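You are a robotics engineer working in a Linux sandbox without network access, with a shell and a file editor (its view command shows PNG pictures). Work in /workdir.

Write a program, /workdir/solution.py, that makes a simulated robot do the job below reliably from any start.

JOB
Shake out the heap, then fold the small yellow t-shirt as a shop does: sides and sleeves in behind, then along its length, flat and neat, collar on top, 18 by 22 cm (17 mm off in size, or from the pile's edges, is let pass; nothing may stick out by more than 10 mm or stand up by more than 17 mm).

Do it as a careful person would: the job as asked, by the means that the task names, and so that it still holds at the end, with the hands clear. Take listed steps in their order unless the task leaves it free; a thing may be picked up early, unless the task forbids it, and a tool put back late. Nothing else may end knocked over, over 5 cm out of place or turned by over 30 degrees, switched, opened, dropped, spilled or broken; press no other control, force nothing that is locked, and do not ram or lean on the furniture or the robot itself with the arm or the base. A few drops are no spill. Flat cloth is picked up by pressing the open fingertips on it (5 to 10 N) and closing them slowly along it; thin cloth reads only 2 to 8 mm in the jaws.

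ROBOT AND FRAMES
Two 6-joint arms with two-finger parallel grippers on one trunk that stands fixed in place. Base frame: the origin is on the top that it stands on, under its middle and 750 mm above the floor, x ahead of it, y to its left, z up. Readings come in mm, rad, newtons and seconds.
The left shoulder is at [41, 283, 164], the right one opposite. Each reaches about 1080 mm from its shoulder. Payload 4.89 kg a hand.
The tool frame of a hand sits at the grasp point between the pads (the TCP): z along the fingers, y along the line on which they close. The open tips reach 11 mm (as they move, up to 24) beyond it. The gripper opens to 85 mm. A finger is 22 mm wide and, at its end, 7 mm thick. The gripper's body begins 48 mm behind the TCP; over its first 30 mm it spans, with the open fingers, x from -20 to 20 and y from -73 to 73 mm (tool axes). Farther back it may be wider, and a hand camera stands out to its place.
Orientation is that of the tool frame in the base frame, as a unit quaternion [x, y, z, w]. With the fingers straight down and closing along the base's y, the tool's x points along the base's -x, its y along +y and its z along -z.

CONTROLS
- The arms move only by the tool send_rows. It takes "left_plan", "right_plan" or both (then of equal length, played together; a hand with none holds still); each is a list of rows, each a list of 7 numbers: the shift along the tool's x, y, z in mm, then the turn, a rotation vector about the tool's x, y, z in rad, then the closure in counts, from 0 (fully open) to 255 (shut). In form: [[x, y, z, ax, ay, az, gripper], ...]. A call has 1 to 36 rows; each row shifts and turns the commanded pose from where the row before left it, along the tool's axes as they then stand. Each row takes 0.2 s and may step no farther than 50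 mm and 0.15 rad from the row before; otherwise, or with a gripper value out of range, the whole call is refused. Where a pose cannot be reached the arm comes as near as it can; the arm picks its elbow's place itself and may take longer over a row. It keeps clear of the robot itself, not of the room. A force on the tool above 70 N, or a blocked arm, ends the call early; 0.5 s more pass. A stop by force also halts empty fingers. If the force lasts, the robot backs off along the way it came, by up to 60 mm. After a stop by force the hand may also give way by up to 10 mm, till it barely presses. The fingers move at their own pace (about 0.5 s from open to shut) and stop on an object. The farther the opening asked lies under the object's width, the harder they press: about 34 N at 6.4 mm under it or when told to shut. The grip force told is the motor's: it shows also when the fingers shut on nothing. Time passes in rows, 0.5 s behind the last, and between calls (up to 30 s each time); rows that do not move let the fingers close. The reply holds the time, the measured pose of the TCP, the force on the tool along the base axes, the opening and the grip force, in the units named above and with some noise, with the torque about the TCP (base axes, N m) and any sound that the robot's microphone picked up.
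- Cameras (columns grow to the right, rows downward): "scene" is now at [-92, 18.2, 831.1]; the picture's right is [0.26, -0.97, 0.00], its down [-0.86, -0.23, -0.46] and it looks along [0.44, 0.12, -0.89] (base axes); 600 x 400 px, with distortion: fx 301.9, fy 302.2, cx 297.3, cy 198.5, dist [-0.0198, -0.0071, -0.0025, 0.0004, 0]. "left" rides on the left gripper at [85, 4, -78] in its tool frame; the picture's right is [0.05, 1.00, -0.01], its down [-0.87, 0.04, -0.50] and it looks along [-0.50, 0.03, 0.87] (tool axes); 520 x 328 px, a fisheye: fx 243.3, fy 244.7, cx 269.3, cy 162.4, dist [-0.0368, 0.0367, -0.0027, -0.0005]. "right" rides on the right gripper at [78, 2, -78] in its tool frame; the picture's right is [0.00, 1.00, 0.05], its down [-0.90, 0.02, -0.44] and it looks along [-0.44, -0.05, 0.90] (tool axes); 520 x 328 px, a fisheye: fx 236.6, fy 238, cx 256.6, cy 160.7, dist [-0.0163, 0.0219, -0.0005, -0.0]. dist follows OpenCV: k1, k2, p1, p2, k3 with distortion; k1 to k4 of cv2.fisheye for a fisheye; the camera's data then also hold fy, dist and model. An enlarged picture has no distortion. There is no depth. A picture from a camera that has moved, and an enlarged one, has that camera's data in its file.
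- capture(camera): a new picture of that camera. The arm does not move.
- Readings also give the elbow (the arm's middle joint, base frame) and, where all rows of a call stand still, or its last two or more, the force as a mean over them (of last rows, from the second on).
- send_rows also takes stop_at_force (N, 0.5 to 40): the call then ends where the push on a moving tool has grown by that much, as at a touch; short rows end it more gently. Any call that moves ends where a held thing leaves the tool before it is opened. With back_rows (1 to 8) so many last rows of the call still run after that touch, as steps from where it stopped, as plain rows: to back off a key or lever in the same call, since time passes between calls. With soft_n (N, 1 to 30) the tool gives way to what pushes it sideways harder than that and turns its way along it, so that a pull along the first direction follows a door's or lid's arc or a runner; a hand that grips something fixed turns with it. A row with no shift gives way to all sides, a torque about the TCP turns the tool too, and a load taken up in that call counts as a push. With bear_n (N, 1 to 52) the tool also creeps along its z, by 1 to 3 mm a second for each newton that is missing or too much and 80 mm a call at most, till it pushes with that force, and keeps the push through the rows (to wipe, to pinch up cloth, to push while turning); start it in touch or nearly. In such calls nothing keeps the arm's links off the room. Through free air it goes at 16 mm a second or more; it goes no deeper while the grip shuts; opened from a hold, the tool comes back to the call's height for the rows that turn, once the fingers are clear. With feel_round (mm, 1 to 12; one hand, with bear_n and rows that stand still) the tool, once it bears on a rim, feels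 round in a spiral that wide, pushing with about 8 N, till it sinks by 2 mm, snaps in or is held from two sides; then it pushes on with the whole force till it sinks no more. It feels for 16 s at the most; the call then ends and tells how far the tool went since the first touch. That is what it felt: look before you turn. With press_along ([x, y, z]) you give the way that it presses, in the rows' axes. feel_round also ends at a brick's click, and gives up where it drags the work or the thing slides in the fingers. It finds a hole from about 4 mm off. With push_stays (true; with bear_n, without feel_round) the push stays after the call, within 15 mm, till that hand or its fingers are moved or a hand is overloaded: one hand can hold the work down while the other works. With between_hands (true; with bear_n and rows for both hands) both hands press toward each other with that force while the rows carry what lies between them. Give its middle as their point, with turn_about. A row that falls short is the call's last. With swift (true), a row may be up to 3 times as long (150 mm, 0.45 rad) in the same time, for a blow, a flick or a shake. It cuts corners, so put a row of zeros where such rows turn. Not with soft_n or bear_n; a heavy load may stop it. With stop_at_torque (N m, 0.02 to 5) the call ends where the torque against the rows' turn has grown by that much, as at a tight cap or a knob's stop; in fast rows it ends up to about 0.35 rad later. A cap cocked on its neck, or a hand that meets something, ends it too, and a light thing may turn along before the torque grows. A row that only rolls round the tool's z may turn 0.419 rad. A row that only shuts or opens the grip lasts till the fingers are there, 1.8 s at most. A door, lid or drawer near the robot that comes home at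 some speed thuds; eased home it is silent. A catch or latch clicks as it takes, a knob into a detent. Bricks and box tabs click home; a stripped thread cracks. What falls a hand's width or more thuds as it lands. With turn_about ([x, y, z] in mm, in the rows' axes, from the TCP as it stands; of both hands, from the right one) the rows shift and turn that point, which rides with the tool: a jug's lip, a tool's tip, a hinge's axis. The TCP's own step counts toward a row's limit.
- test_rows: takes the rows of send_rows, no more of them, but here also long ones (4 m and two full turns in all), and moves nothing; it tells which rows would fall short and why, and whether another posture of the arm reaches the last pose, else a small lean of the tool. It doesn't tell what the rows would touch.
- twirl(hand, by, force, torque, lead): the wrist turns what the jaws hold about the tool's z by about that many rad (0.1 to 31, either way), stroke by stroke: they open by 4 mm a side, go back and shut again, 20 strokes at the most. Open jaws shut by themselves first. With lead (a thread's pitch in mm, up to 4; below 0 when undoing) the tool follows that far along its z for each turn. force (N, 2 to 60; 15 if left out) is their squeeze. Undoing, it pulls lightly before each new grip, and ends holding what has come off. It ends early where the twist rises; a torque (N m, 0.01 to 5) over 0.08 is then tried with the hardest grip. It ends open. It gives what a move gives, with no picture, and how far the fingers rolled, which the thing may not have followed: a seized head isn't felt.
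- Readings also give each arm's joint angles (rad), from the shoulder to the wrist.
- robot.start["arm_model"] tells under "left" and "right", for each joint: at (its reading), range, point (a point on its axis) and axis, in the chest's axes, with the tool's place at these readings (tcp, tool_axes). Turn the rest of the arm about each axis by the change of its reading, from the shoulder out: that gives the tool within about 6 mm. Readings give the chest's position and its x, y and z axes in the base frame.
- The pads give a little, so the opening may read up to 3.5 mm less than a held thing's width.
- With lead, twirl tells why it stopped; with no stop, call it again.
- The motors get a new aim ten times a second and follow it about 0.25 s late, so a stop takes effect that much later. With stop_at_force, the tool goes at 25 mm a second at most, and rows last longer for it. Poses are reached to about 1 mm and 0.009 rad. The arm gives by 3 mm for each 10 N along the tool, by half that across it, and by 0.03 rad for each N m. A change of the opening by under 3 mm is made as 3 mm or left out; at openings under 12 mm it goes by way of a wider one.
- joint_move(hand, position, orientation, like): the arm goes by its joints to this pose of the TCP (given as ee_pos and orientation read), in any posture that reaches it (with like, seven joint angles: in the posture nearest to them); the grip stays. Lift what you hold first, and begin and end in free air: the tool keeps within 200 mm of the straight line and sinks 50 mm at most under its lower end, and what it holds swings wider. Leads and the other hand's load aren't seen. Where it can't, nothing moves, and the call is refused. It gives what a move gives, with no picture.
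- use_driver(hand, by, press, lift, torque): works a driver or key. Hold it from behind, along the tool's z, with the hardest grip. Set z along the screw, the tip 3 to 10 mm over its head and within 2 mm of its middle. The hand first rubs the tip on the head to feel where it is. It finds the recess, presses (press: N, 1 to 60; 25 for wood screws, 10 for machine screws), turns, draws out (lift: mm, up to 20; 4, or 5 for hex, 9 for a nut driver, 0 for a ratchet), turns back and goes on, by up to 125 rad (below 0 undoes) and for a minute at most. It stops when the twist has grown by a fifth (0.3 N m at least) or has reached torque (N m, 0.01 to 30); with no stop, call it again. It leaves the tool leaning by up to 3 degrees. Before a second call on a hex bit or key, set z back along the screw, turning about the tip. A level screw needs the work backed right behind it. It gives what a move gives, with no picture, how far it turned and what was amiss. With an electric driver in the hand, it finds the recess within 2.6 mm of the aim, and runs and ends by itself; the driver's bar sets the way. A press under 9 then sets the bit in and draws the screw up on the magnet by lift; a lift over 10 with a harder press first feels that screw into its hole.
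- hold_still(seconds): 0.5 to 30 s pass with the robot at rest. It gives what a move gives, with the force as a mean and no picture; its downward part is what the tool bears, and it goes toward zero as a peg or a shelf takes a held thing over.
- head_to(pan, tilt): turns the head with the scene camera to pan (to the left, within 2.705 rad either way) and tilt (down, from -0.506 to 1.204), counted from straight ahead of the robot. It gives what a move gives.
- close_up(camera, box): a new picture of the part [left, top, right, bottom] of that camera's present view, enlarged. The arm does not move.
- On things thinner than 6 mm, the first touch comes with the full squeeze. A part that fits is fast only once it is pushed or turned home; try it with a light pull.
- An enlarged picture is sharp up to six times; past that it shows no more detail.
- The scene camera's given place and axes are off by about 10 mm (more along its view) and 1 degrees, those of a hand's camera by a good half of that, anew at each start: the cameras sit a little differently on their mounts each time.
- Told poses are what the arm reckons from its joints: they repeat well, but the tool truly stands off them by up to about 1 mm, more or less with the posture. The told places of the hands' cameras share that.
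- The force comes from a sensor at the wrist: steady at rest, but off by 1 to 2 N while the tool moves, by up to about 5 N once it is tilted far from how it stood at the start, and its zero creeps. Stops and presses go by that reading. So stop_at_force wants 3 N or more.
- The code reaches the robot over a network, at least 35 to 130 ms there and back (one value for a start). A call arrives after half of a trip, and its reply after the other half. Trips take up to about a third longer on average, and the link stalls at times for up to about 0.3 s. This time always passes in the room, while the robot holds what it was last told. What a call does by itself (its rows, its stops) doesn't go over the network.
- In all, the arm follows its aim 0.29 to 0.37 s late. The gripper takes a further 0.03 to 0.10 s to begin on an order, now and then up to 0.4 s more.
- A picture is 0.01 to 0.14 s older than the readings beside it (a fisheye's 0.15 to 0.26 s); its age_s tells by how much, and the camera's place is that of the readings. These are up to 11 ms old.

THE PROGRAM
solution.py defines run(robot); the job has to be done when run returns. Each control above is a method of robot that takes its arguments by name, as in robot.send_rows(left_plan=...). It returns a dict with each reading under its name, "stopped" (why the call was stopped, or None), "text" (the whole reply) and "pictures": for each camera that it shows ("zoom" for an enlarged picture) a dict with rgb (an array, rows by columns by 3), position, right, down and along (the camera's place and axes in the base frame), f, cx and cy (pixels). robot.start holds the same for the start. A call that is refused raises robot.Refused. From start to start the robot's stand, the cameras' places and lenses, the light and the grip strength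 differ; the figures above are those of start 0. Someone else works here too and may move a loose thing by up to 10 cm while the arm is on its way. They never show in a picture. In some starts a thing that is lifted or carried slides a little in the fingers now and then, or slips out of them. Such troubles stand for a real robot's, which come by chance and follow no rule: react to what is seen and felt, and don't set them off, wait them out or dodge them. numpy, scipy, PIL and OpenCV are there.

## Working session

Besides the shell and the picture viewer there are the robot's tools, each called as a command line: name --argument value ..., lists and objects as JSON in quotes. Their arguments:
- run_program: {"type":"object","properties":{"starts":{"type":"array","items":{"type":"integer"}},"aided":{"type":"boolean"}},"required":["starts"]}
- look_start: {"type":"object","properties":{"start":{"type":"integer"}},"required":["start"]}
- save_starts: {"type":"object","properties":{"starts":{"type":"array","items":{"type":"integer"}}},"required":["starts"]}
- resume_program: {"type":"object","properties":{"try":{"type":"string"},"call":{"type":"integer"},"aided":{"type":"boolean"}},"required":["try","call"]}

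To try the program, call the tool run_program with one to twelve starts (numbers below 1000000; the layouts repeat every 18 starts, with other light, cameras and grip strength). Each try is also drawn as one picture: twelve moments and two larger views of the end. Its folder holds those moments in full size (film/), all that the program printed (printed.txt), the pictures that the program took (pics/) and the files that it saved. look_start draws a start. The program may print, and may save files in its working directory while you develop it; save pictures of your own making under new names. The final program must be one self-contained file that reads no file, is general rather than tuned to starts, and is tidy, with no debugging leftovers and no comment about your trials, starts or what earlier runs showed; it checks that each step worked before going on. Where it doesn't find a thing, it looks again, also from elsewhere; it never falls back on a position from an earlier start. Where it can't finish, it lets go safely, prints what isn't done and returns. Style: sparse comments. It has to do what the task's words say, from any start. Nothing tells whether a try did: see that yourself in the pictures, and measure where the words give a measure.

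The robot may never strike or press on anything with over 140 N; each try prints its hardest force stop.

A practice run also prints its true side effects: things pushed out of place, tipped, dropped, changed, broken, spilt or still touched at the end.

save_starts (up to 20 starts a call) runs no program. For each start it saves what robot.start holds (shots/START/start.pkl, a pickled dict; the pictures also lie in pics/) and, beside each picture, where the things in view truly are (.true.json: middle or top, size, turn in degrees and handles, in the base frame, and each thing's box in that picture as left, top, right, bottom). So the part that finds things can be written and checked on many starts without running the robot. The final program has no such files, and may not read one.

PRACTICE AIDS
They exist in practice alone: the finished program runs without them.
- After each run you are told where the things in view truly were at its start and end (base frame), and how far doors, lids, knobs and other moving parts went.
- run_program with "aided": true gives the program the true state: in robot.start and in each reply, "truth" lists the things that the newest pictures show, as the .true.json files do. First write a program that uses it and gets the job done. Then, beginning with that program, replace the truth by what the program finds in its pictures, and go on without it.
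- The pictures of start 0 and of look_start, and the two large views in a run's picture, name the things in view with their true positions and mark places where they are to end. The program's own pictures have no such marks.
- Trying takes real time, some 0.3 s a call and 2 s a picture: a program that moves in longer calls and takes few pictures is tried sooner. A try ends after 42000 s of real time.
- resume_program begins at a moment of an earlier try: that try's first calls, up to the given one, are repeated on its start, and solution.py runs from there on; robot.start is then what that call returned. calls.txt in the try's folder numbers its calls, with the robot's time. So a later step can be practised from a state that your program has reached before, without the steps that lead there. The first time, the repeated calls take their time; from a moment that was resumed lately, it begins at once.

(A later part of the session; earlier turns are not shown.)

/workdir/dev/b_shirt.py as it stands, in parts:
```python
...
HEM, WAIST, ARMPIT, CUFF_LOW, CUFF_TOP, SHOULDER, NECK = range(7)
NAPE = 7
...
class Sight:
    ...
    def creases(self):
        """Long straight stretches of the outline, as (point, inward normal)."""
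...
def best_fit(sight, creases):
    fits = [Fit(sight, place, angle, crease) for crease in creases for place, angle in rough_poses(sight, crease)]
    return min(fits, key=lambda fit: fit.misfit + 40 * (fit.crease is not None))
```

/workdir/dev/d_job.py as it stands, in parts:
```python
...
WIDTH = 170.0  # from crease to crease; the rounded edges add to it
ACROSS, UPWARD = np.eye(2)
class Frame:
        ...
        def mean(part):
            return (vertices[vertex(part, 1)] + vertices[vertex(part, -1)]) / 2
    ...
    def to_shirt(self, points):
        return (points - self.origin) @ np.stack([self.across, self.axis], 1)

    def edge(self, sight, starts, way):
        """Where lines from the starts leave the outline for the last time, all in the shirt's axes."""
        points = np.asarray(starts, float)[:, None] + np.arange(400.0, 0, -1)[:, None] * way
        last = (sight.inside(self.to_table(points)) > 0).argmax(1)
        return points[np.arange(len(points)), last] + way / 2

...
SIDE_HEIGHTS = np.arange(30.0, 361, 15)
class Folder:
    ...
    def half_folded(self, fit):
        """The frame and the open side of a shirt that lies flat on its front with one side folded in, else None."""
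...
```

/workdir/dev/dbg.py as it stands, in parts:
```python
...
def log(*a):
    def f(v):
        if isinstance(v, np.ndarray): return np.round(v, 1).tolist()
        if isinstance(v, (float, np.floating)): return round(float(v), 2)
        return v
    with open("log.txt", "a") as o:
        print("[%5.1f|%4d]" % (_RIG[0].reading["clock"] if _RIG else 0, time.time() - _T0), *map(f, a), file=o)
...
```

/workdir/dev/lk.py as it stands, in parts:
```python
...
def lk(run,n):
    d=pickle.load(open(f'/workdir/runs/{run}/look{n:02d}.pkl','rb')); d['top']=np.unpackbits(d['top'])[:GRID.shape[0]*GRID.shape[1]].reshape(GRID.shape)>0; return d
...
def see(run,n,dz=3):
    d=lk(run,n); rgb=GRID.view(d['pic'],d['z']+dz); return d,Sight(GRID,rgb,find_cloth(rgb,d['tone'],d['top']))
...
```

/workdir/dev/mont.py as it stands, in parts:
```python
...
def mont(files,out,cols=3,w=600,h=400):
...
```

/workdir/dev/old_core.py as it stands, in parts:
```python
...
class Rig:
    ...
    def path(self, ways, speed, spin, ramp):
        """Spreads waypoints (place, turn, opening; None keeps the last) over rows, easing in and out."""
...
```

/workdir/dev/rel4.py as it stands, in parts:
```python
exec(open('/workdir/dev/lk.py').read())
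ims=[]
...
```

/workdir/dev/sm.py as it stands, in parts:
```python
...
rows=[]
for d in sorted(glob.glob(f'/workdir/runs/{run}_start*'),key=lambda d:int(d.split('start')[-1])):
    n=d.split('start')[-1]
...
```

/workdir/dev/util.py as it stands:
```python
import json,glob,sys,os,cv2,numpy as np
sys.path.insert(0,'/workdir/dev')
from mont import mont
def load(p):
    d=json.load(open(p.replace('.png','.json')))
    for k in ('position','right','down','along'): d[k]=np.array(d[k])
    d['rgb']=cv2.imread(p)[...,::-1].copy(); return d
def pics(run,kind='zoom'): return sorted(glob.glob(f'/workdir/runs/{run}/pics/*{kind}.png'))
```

View /workdir/m1.png

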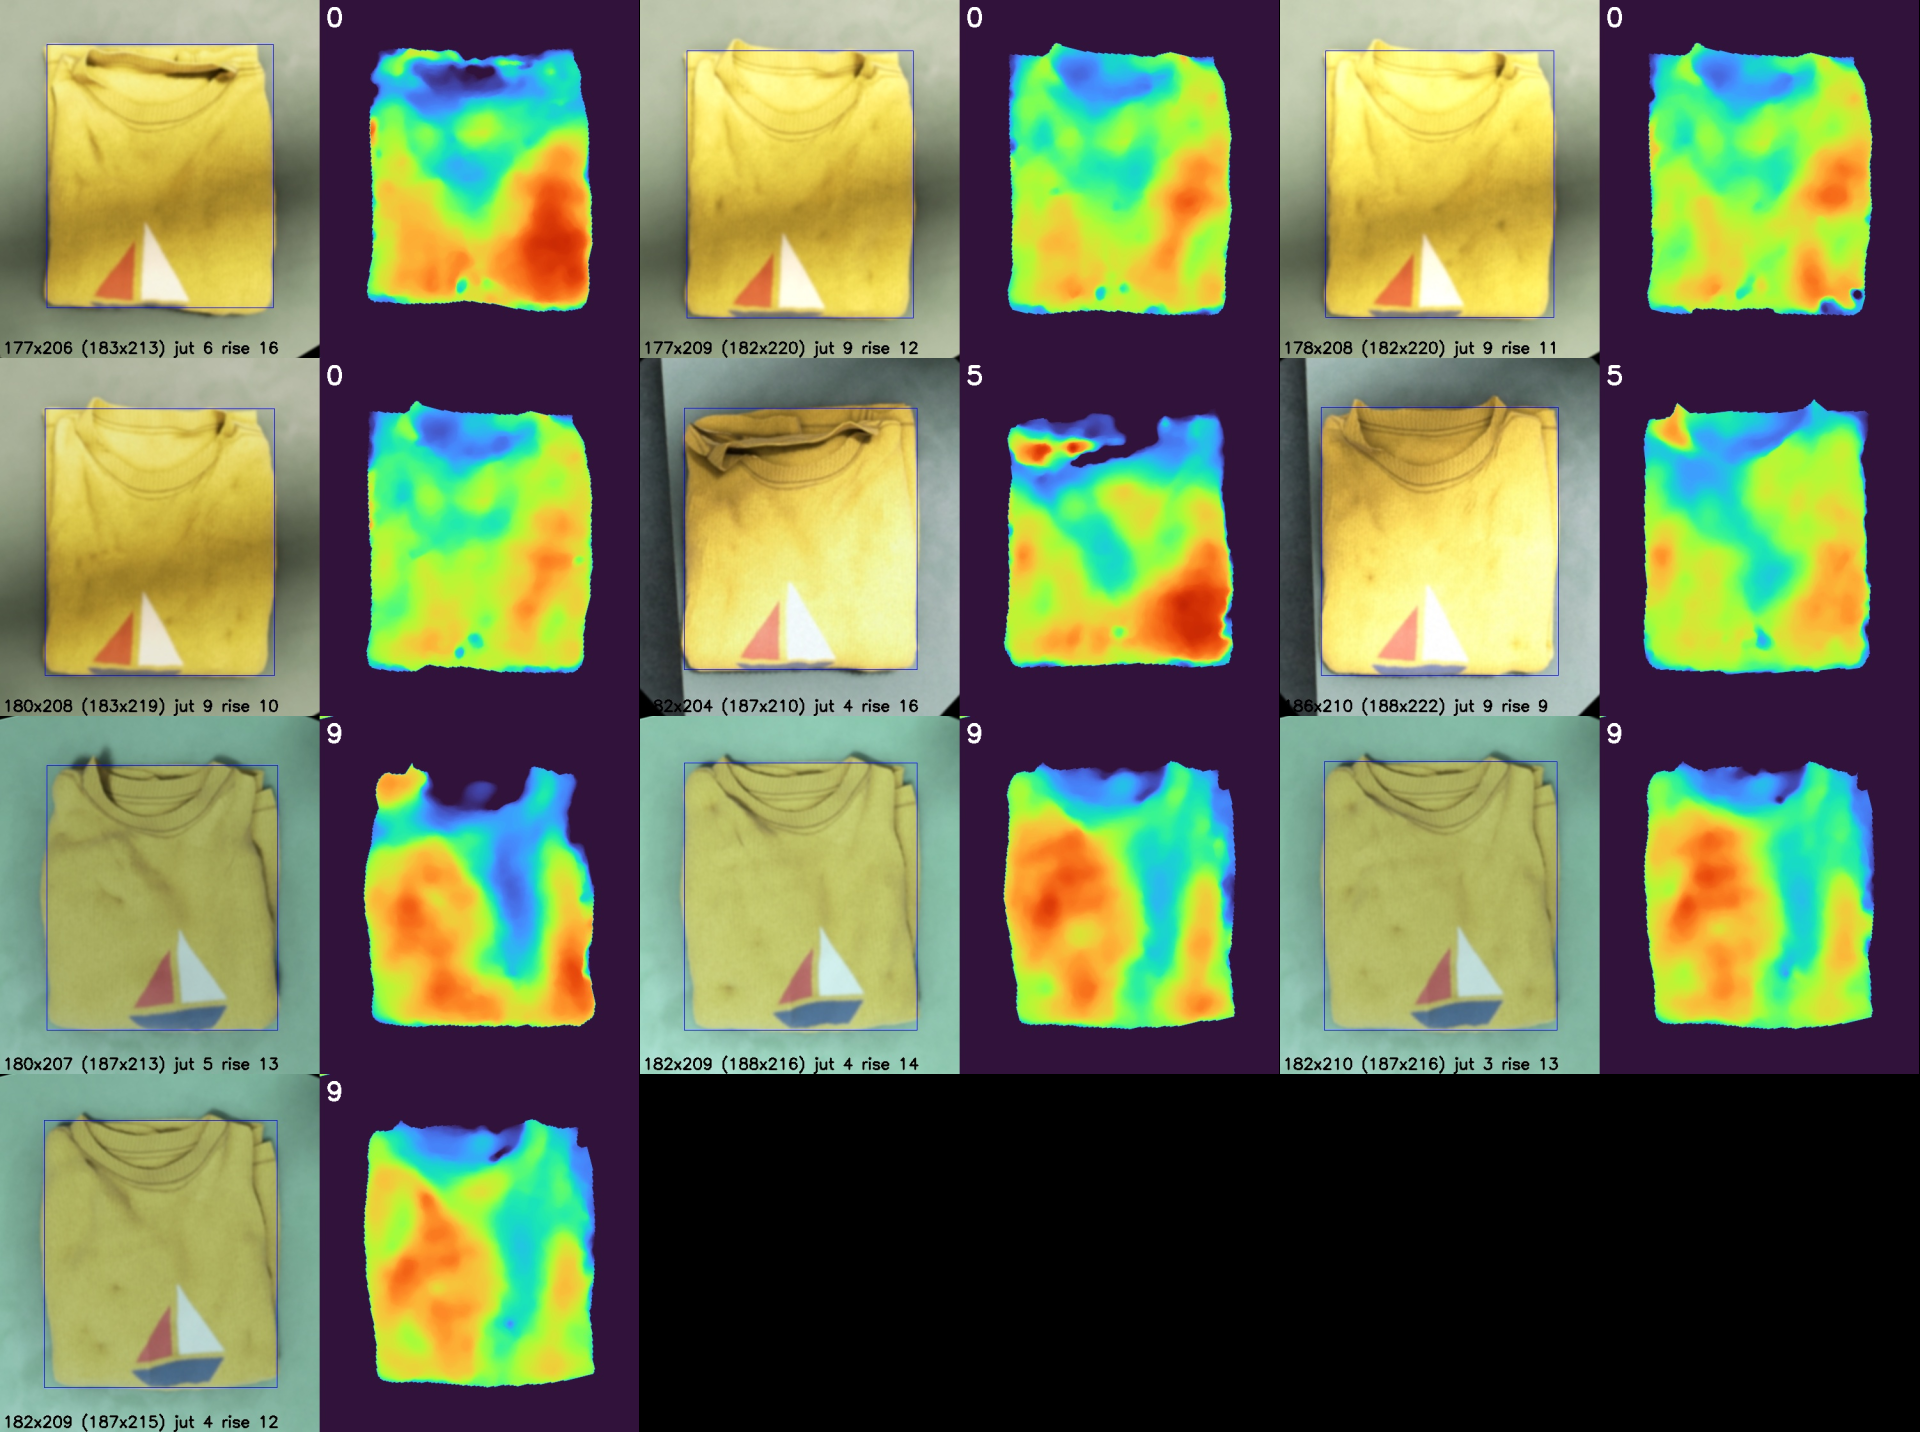

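```bash
cd /workdir; cat dev/mont.py; python - <<'EOF'
import sys,glob,cv2
sys.path.insert(0,'dev')
from mont import mont
ims=[]
for n in (0,5,9,3,1,2):
    d=f'runs/013_start{n}'
    acts=[l for l in open(d+'/log.txt') if '] ACT' in l]
    idx=[i for i,l in enumerate(acts) if ' fold ' in l]
    for i in (idx[0] if len(idx)<4 else idx[-3],idx[-1]):
        im=cv2.imread(d+'/v%02d.jpg'%(i+1)); cv2.putText(im,f'{n}:{i+1}',(8,45),0,1.5,(255,255,255),3); ims.append(im)
mont(ims,'/workdir/m1.png',4,480,480)
EOF
for n in 0 1 2 3 4 5 7 8 9 12; do echo $n $(grep -o "survey \[[-0-9.]\{4\}" runs/013_start$n/log.txt) $(grep truth runs/013_start$n/log.txt | tail -7 | grep -o "[0-9.]* top [0-9]*" | tr '\n' ';'); done
```

```text
import sys,cv2,numpy as np,glob,os
def mont(files,out,cols=3,w=600,h=400):
    ims=[]
    for f in files:
        im=cv2.imread(f) if isinstance(f,str) else f
        s=min(w/im.shape[1],h/im.shape[0]); im=cv2.resize(im,None,fx=s,fy=s,interpolation=cv2.INTER_AREA if s<1 else cv2.INTER_CUBIC)[:h,:w]
        c=np.zeros((h,w,3),np.uint8); c[:im.shape[0],:im.shape[1]]=im
        if isinstance(f,str):
            t=os.path.basename(f)[:-4]
            cv2.putText(c,t,(4,14),0,.45,(0,0,0),3); cv2.putText(c,t,(4,14),0,.45,(255,255,255),1)
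        ims.append(c)
    cols=min(cols,len(ims))
    while len(ims)%cols: ims.append(ims[0]*0)
    cv2.imwrite(out,np.vstack([np.hstack(ims[i:i+cols]) for i in range(0,len(ims),cols)]))
if __name__=='__main__':
    a=sys.argv
    mont(a[4:],'/workdir/m1.png',int(a[1]),int(a[2]),int(a[3]))
0 survey [-9.8 0.95 top 15;0.18 top 361;0.7 top 17;0.49 top 27;0.26 top 33;0.26 top 32;0.26 top 31;
1 survey [-2.6 0.78 top 19;0.14 top 414;0.86 top 20;0.14 top 369;0.74 top 16;0.49 top 26;0.49 top 24;
2 survey [-4.7 0.16 top 367;0.75 top 24;0.5 top 23;0.27 top 31;0.27 top 24;0.27 top 22;0.27 top 22;
3 survey [-2.4 0.16 top 367;0.77 top 17;0.48 top 36;0.26 top 41;0.27 top 29;0.27 top 28;0.27 top 29;
4 survey [-3.4 0.49 top 41;0.15 top 423;0.81 top 38;0.15 top 367;0.73 top 19;0.49 top 28;0.48 top 28;
5 survey [-6.7 0.71 top 36;0.13 top 496;0.87 top 22;0.14 top 366;0.7 top 21;0.48 top 26;0.26 top 32;
7 survey [-4.4 0.77 top 32;0.14 top 496;0.9 top 22;0.18 top 370;0.73 top 22;0.48 top 25;0.47 top 26;
8 survey [-8.6 0.74 top 15;0.5 top 17;0.49 top 17;0.26 top 27;0.27 top 23;0.27 top 22;0.27 top 22;
9 survey [-4.8 0.21 top 375;0.79 top 25;0.21 top 367;0.75 top 28;0.48 top 38;0.26 top 28;0.26 top 27;
12 survey [0.20 0.15 top 418;0.86 top 31;0.16 top 374;0.72 top 28;0.48 top 32;0.26 top 30;0.26 top 30;
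```

View /workdir/m1.png

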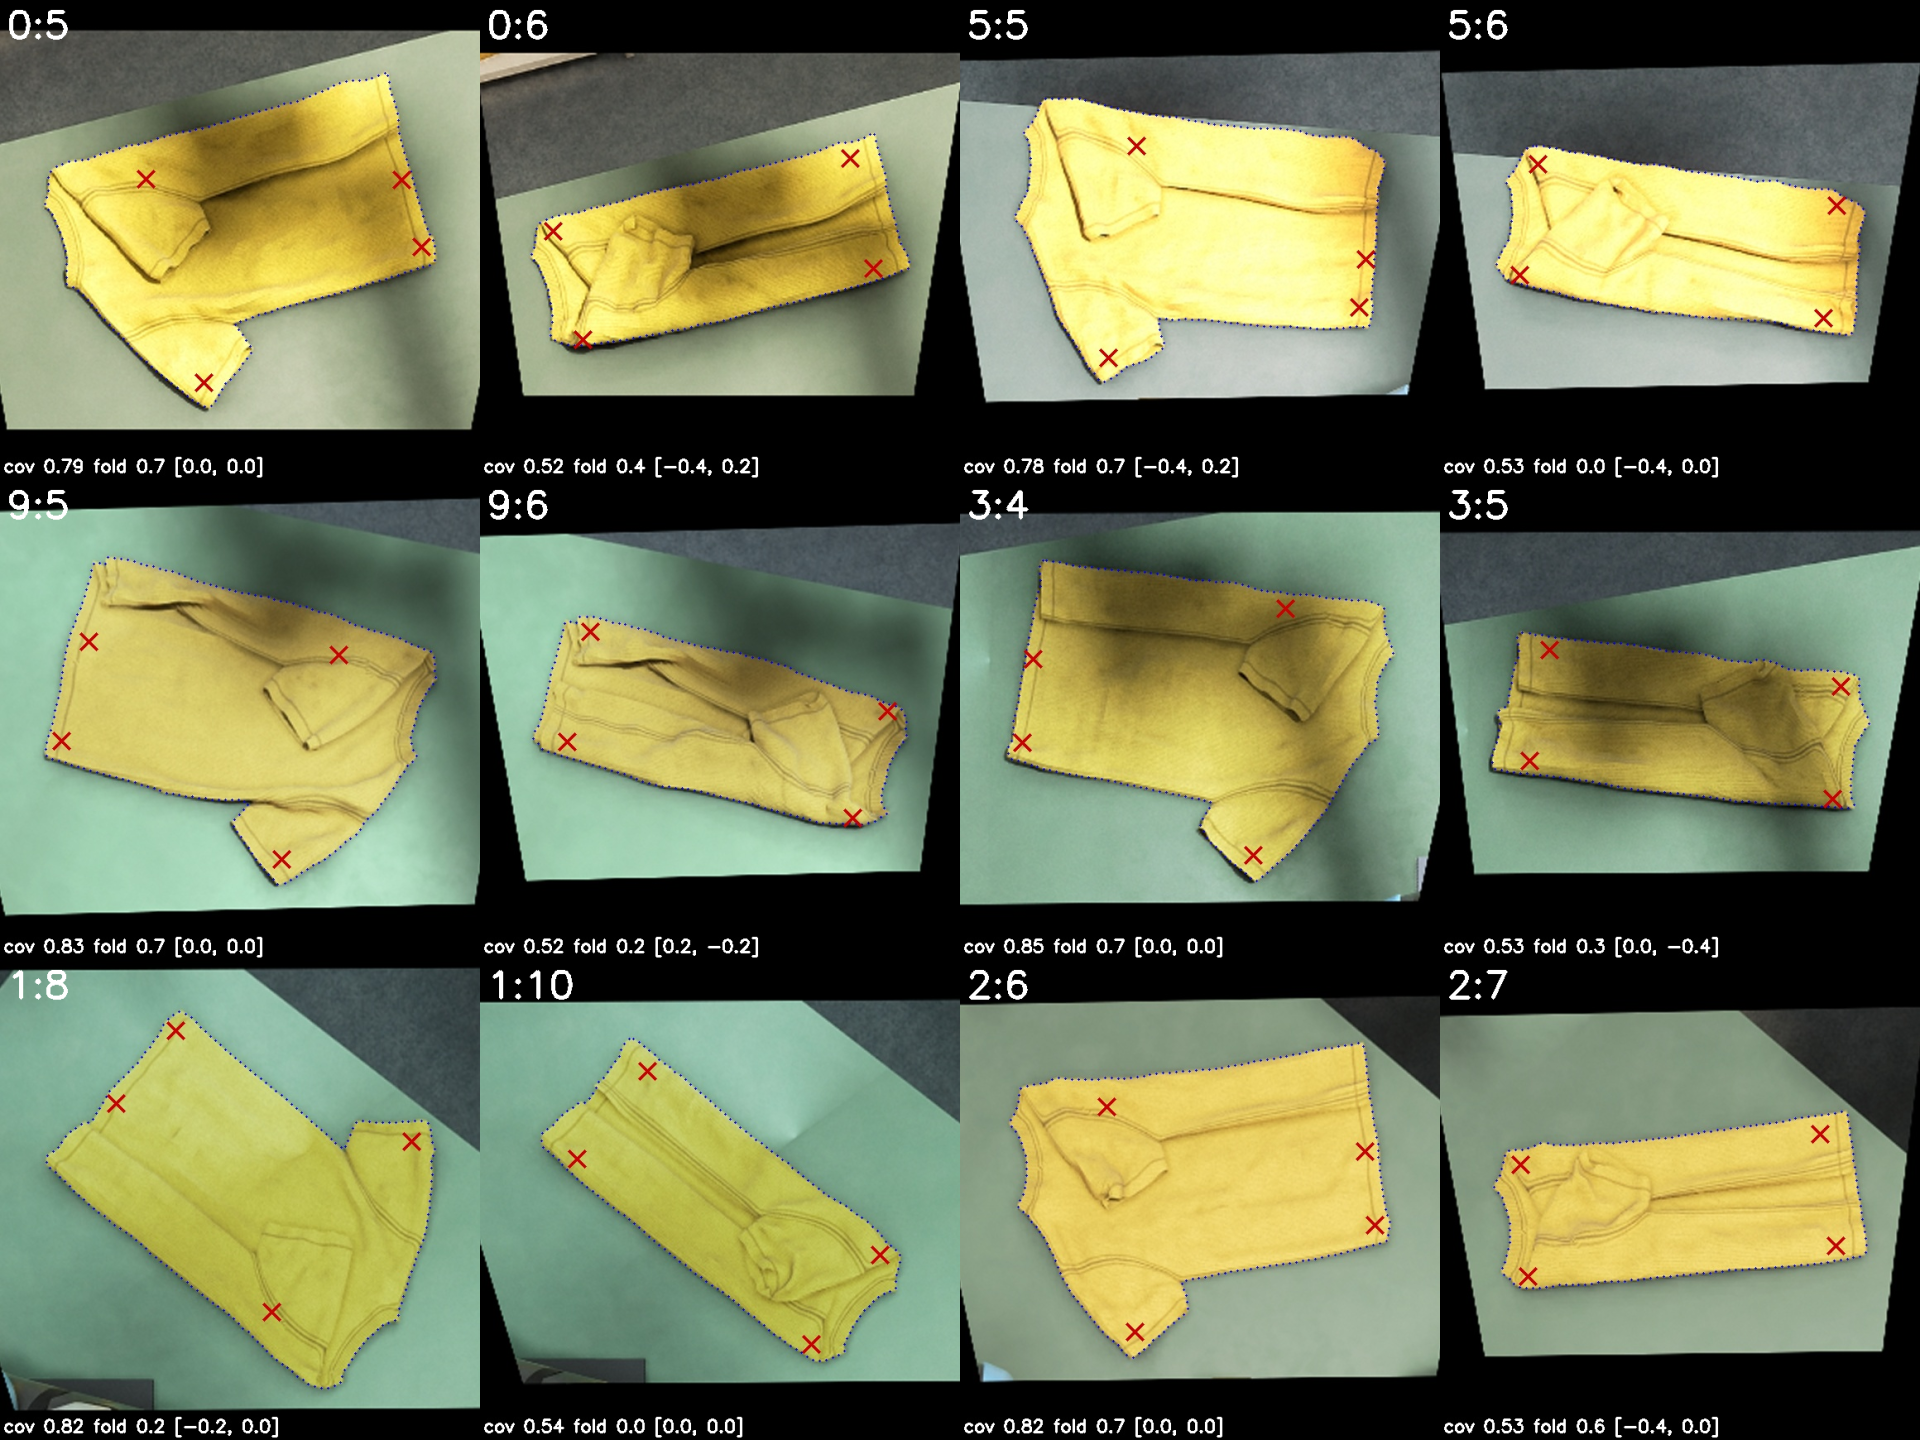

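```bash
cd /workdir; python dev/sm.py 013 0 | cut -c1-600; cat > dev/t13.py <<'EOF'
exec(open('/workdir/dev/lk.py').read())
import os,re; os.chdir('/tmp')
for run in sys.argv[1:]:
  for d in sorted(glob.glob(f'/workdir/runs/{run}_start*'),key=lambda d:int(d.split('start')[-1])):
    k=0
    for l in open(d+'/log.txt'):
        if '] look' in l:
            k+=1
            if l.split('] look')[1].split()[0]=='1':
                _,s=see(os.path.basename(d),k,4)
                if s.cover<0.48: continue
                fit=best_fit(s,[None]+s.creases()); F=Folder.__new__(Folder); r=F.half_folded(fit)
                if not r: print(d[-11:],k,'no',int(fit.misfit)); continue
                fr,side=r; P=fr.to_shirt(fit.flat)*(side,1)
                body=side*fr.side(s,side,[30,110,190]); crease=-side*fr.side(s,-side,SIDE_HEIGHTS)-WIDTH/2
                hem=fr.edge(s,[(side*x,100) for x in range(-75,140,15)],-UPWARD)[:,1]
                print(d[-11:],k,int(fit.misfit),'neck',P[[NECK,2*NAPE-NECK]].round().tolist(),'mid %.0f'%P[[NECK,2*NAPE-NECK],0].mean(),'body',(body-153).round(),'crease %.0f'%np.abs(crease).max(),'hem',*(hem-np.median(hem)).astype(int))
EOF
python dev/t13.py 013
```

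```text
0 shoulder_bite:22,rise:0.75,snap:0,extra:22,press:9.0 |1tip w3.3/36.3 |2ends w3.3/4.0 |3corner,cuff,1 w2.4/3.3 F0 |4hem,yoke,1 w3.3/4.0 F0 L-1,True |5fold0.7 w2.4/2.4 |6fold0.4 w6.4/4.4 [227.7|2125] 
1 shoulder_bite:22,rise:0.75,snap:0,extra:22,press:9.0 |1tip w5.9/36.4 |2ends w3.6/6.7 |3corner,cuff,1 w3.1/8.1 F114 |4corner,yoke,1 w7.3/4.5 F0 |5corner,neck,1 w3.9/3.6 F0 |6corner,shoulder,1 w6.4/3.9 F0 |7hem,yoke,1 w4.5/4.5 F923 L1,True |8fold0.2 w2.5/2.5 |9fold0.0 w4.8/1.7 !stopped in row 4 (left hand): the hel |10fold0.0 w3.1/4.8 [292.3|2872] 
2 shoulder_bite:22,rise:0.75,snap:0,extra:10,press:6.0 |1tip w36.1/3.0 |2ends w4.9/4.2 |3corner,cuff,1 w3.4/3.0 F0 |4corner,shoulder,1 w4.2/3.0 F908 |5hem,yoke,1 w4.2/3.4 F0 L-1,True |6fold0.7 w2.3/3.0 |7fold0.6 w6.5/3.0 [243.4|2288] 
3 shoulder_bite:22,rise:0.75,snap:0,extra:22,press:9.0 |1tip w3.6/36.4 |2corner,shoulder,1 w3.6/6.0 |3hem,yoke,1 w4.0/4.8 F0 L-1,True |4fold0.7 w2.9/2.3 |5fold0.3 w1.6/2.9 [184.3|1745] 
4 shoulder_bite:22,rise:0.75,snap:0,extra:10,press:9.0 |1tip w36.5/2.6 |2ends w3.5/6.1 |3corner,shoulder,1 w2.6/4.5 F0 |4hem,yoke,1 w3.8/3.2 F926 L1,True |5fold0.4 w3.5/2.6 |6fold0.4 w0.0/2.6 !the left hand holds no cloth ht joint |7fold0.4 w3.2/3.8 [225.1|2309] 
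5 shoulder_bite:22,rise:0.75,snap:0,extra:10,press:9.0 |1tip w2.4/36.7 |2ends w2.4/5.5 |3corner,cuff,1 w2.9/2.4 F0 |4hem,yoke,1 w3.3/4.4 F0 L-1,True |5fold0.7 w2.4/2.4 |6fold0.0 w4.4/2.0 [188.2|2104] 
7 shoulder_bite:22,rise:0.75,snap:0,extra:10,press:6.0 |1tip w3.6/36.4 |2ends w3.2/2.9 |3corner,cuff,1 w3.6/3.2 F0 |4hem,yoke,1 w3.2/3.2 F0 L-1,True |5fold0.7 w2.9/4.0 |6fold0.2 w4.0/0.0 !the right hand holds no cloth  joints |7fold0.2 w2.9/7.2 [185.7|2043] 
8 shoulder_bite:22,rise:0.75,snap:0,extra:22,press:9.0 |1tip w36.3/4.0 |2ends w3.1/4.0 !stopped in row 8 (left hand): the for |3ends w3.6/2.7 |4corner,yoke,1 astray 416.0 w3.1/4.0 F1906 |5hem,yoke,1 w3.6/3.6 F0 L-1,True |6fold0.7 w2.7/4.4 |7fold0.3 w1.7/0.0 !the right hand holds no cloth e tool' |8fold0.7 w3.6/2.7 [239.4|2232] 
9 shoulder_bite:22,rise:0.75,snap:0,extra:22,press:9.0 |1tip w5.3/36.3 |2ends w2.1/2.8 |3corner,yoke,1 w2.8/3.7 F255 |4hem,yoke,1 w3.2/3.2 F0 L-1,True |5fold0.7 w2.3/2.3 |6fold0.2 w2.8/2.3 [210.8|1997] 
12 shoulder_bite:22,rise:0.75,snap:0,extra:10,press:6.0 |1tip w36.4/5.4 |2ends w3.1/4.1 |3corner,yoke,1 w4.1/4.4 F0 |4corner,shoulder,1 w3.7/4.1 F464 |5hem,yoke,1 astray 108.0 w3.7/4.4 F0 L-1,True |6fold0.8 w2.4/2.7 |7fold0.4 w5.1/3.1 [227.6|2304] 
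14 shoulder_bite:22,rise:0.75,snap:0,extra:22,press:6.0 |1tip w36.8/3.7 !the left hand fell short of its aim 7 [ 43.0| 354] 
17 shoulder_bite:22,rise:0.75,snap:0,extra:22,press:9.0 |1tip w36.4/4.1 |2ends w4.4/4.8 |3corner,cuff,-1 w2.7/4.1 F0 |4corner,yoke,1 w4.1/3.7 F0 |5corner,shoulder,1 w4.1/3.7 F766 |6hem,yoke,1 w3.7/3.7 F0 L-1,True |7fold0.7 w2.7/2.4 |8fold0.4 w1.7/1.4 !the right hand holds no cloth -2.793] |9tip w37.1/4.4 |10ends w2.7/4.4 |11corner,yoke,1 w3.1/6.1 F249 |12hem,yoke,1 w3.7/4.1 F0 L-1,True |13fold0.7 w2.4/2.7 |14gaveup [313.9|3005] 
/013_start0 5 84 neck [[-50.0, 439.0], [51.0, 439.0]] mid 0 body [-2.  0. -0.] crease 6 hem -4 -4 -4 -4 0 1 1 1 1 1 1 1 0 -3 -2
/013_start1 8 111 neck [[-62.0, 442.0], [46.0, 446.0]] mid -8 body [12.  8. 10.] crease 4 hem -9 -6 -6 -6 -2 4 3 0 0 1 3 3 3 2 0
/013_start2 6 106 neck [[-52.0, 435.0], [54.0, 435.0]] mid 1 body [ 2. 10. 12.] crease 6 hem 1 1 1 3 1 1 0 0 0 0 2 0 0 0 -3
/013_start3 4 104 neck [[72.0, 431.0], [-33.0, 438.0]] mid 20 body [10. 16. 22.] crease 2 hem 3 7 5 3 3 3 1 0 0 -2 -2 -2 -4 -4 -2
/013_start4 5 136 neck [[-60.0, 434.0], [48.0, 440.0]] mid -6 body [6. 6. 4.] crease 4 hem -4 -6 -8 -8 1 1 1 0 0 0 1 1 1 1 0
/013_start5 5 107 neck [[-45.0, 432.0], [59.0, 428.0]] mid 7 body [-10.  -0.   2.] crease 4 hem 12 1 3 5 3 3 1 0 -1 -2 -2 -4 -6 -7 -6
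/013_start7 5 89 neck [[-50.0, 436.0], [56.0, 438.0]] mid 3 body [ 8. 12. 12.] crease 4 hem 0 -2 -2 -1 0 1 0 0 -1 1 1 1 2 3 4
/013_start8 6 109 neck [[-51.0, 446.0], [57.0, 446.0]] mid 3 body [8. 4. 6.] crease 4 hem -2 0 0 -5 -3 6 3 -1 0 4 1 1 -2 0 -2
/013_start9 5 146 neck [[57.0, 429.0], [-48.0, 427.0]] mid 5 body [18. 18. 16.] crease 4 hem 15 0 2 0 0 -2 -3 -3 -2 -1 1 3 5 5 5
013_start12 6 89 neck [[-41.0, 432.0], [64.0, 432.0]] mid 11 body [-8. -2.  4.] crease 4 hem 0 -1 1 1 -1 -1 -2 -4 -3 -1 0 0 0 0 0
013_start17 7 116 neck [[-54.0, 441.0], [52.0, 442.0]] mid -1 body [12. 10. 10.] crease 4 hem -4 -3 -4 -3 -2 -1 1 2 1 2 2 1 0 0 1
013_start17 13 151 neck [[-55.0, 438.0], [54.0, 439.0]] mid -1 body [8. 6. 8.] crease 4 hem 0 -2 -2 -1 -2 -1 0 1 -1 0 2 2 3 1 0
```

```bash
cd /workdir; for n in 0 1 2 3 4 5 7 8 9 12 17; do grep "\] half" runs/013_start$n/log.txt | head -1 | sed 's/.*hem/'$n' half/' ; grep "\] strip" runs/013_start$n/log.txt | head -1| sed 's/.*strip//; s/,//g'; grep "\] top" runs/013_start$n/log.txt | head -1; done
```

```text
0 half [-1, -1, -1, -1, 2, 3, 3, 3, 3, 3, 3, 3, 2, 0] 243.47 439.82
 [86 88 85 83 83 84 84 83 83 83 83 82 83 83 83 84 84 83 83 82 83 83 83] [-82 -84 -84 -85 -85 -84 -84 -85 -85 -84 -84 -84 -85 -86 -86 -84 -84 -84 -83 -82 -82 -80 -79] [-6 -5 -2 -1 -2 0 -1 -2 -2 -2 -2]
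[137.5|1484] top 437.95 [[68.0, 426.5], [-68.0, 422.5]]
1 half [-4, -1, -1, -1, 2, 8, 7, 4, 4, 5, 7, 7, 7, 6] 248.65 447.39
 [84 86 85 86 86 86 84 84 84 86 86 86 86 86 84 85 83 83 84 85 86 88 87] [-85 -85 -85 -85 -85 -85 -85 -85 -84 -84 -84 -85 -85 -85 -85 -85 -86 -86 -86 -85 -85 -85 -86] [-9 -5 -3 -2 -3 0 -5 -9 -12 -13 -13]
[199.1|2487] top 444.72 [[68.0, 432.5], [-68.0, 428.5]]
2 half [0, 0, 0, 1, 0, 0, -1, -1, -1, -1, 0, -1, -1, -1] 252.66 438.81
 [90 90 89 87 86 86 85 85 84 84 83 83 82 82 81 81 83 82 84 85 85 86 88] [-86 -86 -87 -87 -88 -86 -87 -85 -86 -84 -85 -85 -85 -84 -84 -85 -84 -84 -84 -83 -83 -83 -82] [-5 -5 -4 -4 -2 -1 0 0 0 0 1]
[149.5|1708] top 437.36 [[68.0, 423.5], [-68.0, 428.5]]
3 half [0, 4, 2, 0, 0, 0, -1, -2, -2, -4, -4, -4, -6, -6] 266.05 438.06
 [84 84 82 83 83 83 84 85 86 87 85 85 86 85 84 84 84 84 84 83 83 81 81] [-84 -82 -84 -84 -84 -84 -85 -85 -85 -85 -85 -85 -85 -86 -84 -82 -82 -82 -88 -86 -80 -81 -84] [1 4 2 0 0 0 -10 -7 -5 -9 -10]
[104.4|1199] top 435.64 [[68.0, 425.5], [-68.0, 418.5]]
4 half [0, -2, -4, -4, 4, 4, 4, 3, 3, 3, 4, 4, 4, 4] 241.47 440.57
 [84 83 85 85 85 85 84 84 85 85 85 85 84 84 84 82 82 83 84 83 86 88 86] [-81 -83 -83 -83 -82 -85 -88 -88 -88 -85 -83 -85 -85 -86 -86 -86 -85 -85 -83 -85 -84 -84 -82] [0 2 0 0 0 0 -1 -7 -8 -8 -5]
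[127.6|1624] top 434.54 [[68.0, 423.5], [-68.0, 424.5]]
5 half [6, -4, -2, 0, -2, -2, -4, -5, -6, -7, -7, -9, -11, -12] 244.29 432.28
 [81 87 85 84 85 87 86 83 84 85 86 86 84 84 86 87 85 85 85 86 87 89 87] [-85 -84 -84 -82 -82 -82 -83 -84 -86 -87 -87 -87 -87 -89 -89 -87 -89 -87 -87 -87 -86 -84 -82] [-8 -8 -8 -4 -4 -4 -2 0 0 -3 8]
[132.7|1554] top 435.95 [[68.0, 423.5], [-68.0, 426.5]]
7 half [-1, -3, -3, -2, -1, 0, -1, -1, -2, 0, 0, 0, 0, 1] 253.85 438.26
 [83 85 84 82 79 81 80 80 82 81 81 81 80 80 81 83 83 82 84 85 85 87 86] [-78 -81 -81 -81 -82 -80 -83 -83 -83 -84 -83 -83 -83 -83 -84 -84 -85 -85 -83 -84 -82 -82 -81] [-5 -6 -6 -5 -5 -5 -4 -6 -5 -7 -3]
[128.1|1454] top 438.66 [[68.0, 423.5], [-68.0, 431.5]]
8 half [1, 3, 3, -1, 0, 9, 6, 2, 3, 7, 4, 4, 1, 3] 248.41 448.89
 [86 88 87 86 86 87 87 85 85 84 83 84 83 84 83 83 84 84 86 86 85 88 90] [-84 -85 -86 -85 -86 -85 -86 -85 -85 -86 -86 -87 -87 -86 -86 -86 -87 -86 -85 -85 -87 -85 -84] [-9 -13 -8 -7 -12 0 -5 -9 -3 -3 -4]
[144.3|1614] top 444.83 [[68.0, 431.5], [-68.0, 432.5]]
9 half [5, -9, -7, -9, -9, -11, -12, -12, -11, -10, -8, -6, -4, -4] 243.76 429.62
 [85 85 85 85 86 88 88 90 90 90 87 85 85 84 83 83 83 83 83 84 83 83 84] [-86 -86 -85 -87 -87 -86 -85 -85 -85 -84 -86 -86 -88 -88 -88 -88 -88 -85 -83 -81 -81 -79 -78] [14 0 0 0 0 0 1 1 1 0 0]
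[123.1|1341] top 435.95 [[68.0, 419.5], [-68.0, 426.5]]
12 half [-2, -3, -1, -1, -3, -3, -4, -6, -5, -3, -2, -2, -2, -2] 251.91 433.76
 [85 85 84 84 85 85 84 86 85 85 85 84 82 82 82 81 83 82 82 83 84 85 86] [-84 -85 -85 -85 -84 -84 -83 -84 -84 -83 -83 -84 -84 -84 -85 -85 -84 -84 -84 -83 -82 -83 -82] [-6 -6 -4 -4 -3 -3 -1 0 0 -1 0]
[160.1|1820] top 437.83 [[68.0, 420.5], [-68.0, 433.5]]
17 half [-1, 0, -1, 0, 0, 1, 3, 4, 3, 4, 4, 3, 2, 2] 249.83 441.17
 [87 86 85 84 85 84 84 83 84 83 83 84 83 83 84 84 82 82 83 84 85 86 88] [-84 -84 -85 -86 -86 -85 -85 -84 -84 -83 -83 -84 -83 -84 -84 -83 -84 -85 -83 -84 -85 -86 -86] [-4 -6 -5 -5 -5 -5 -4 -6 -7 -6 -6]
[187.3|2106] top 438.91 [[68.0, 428.5], [-68.0, 429.5]]
```

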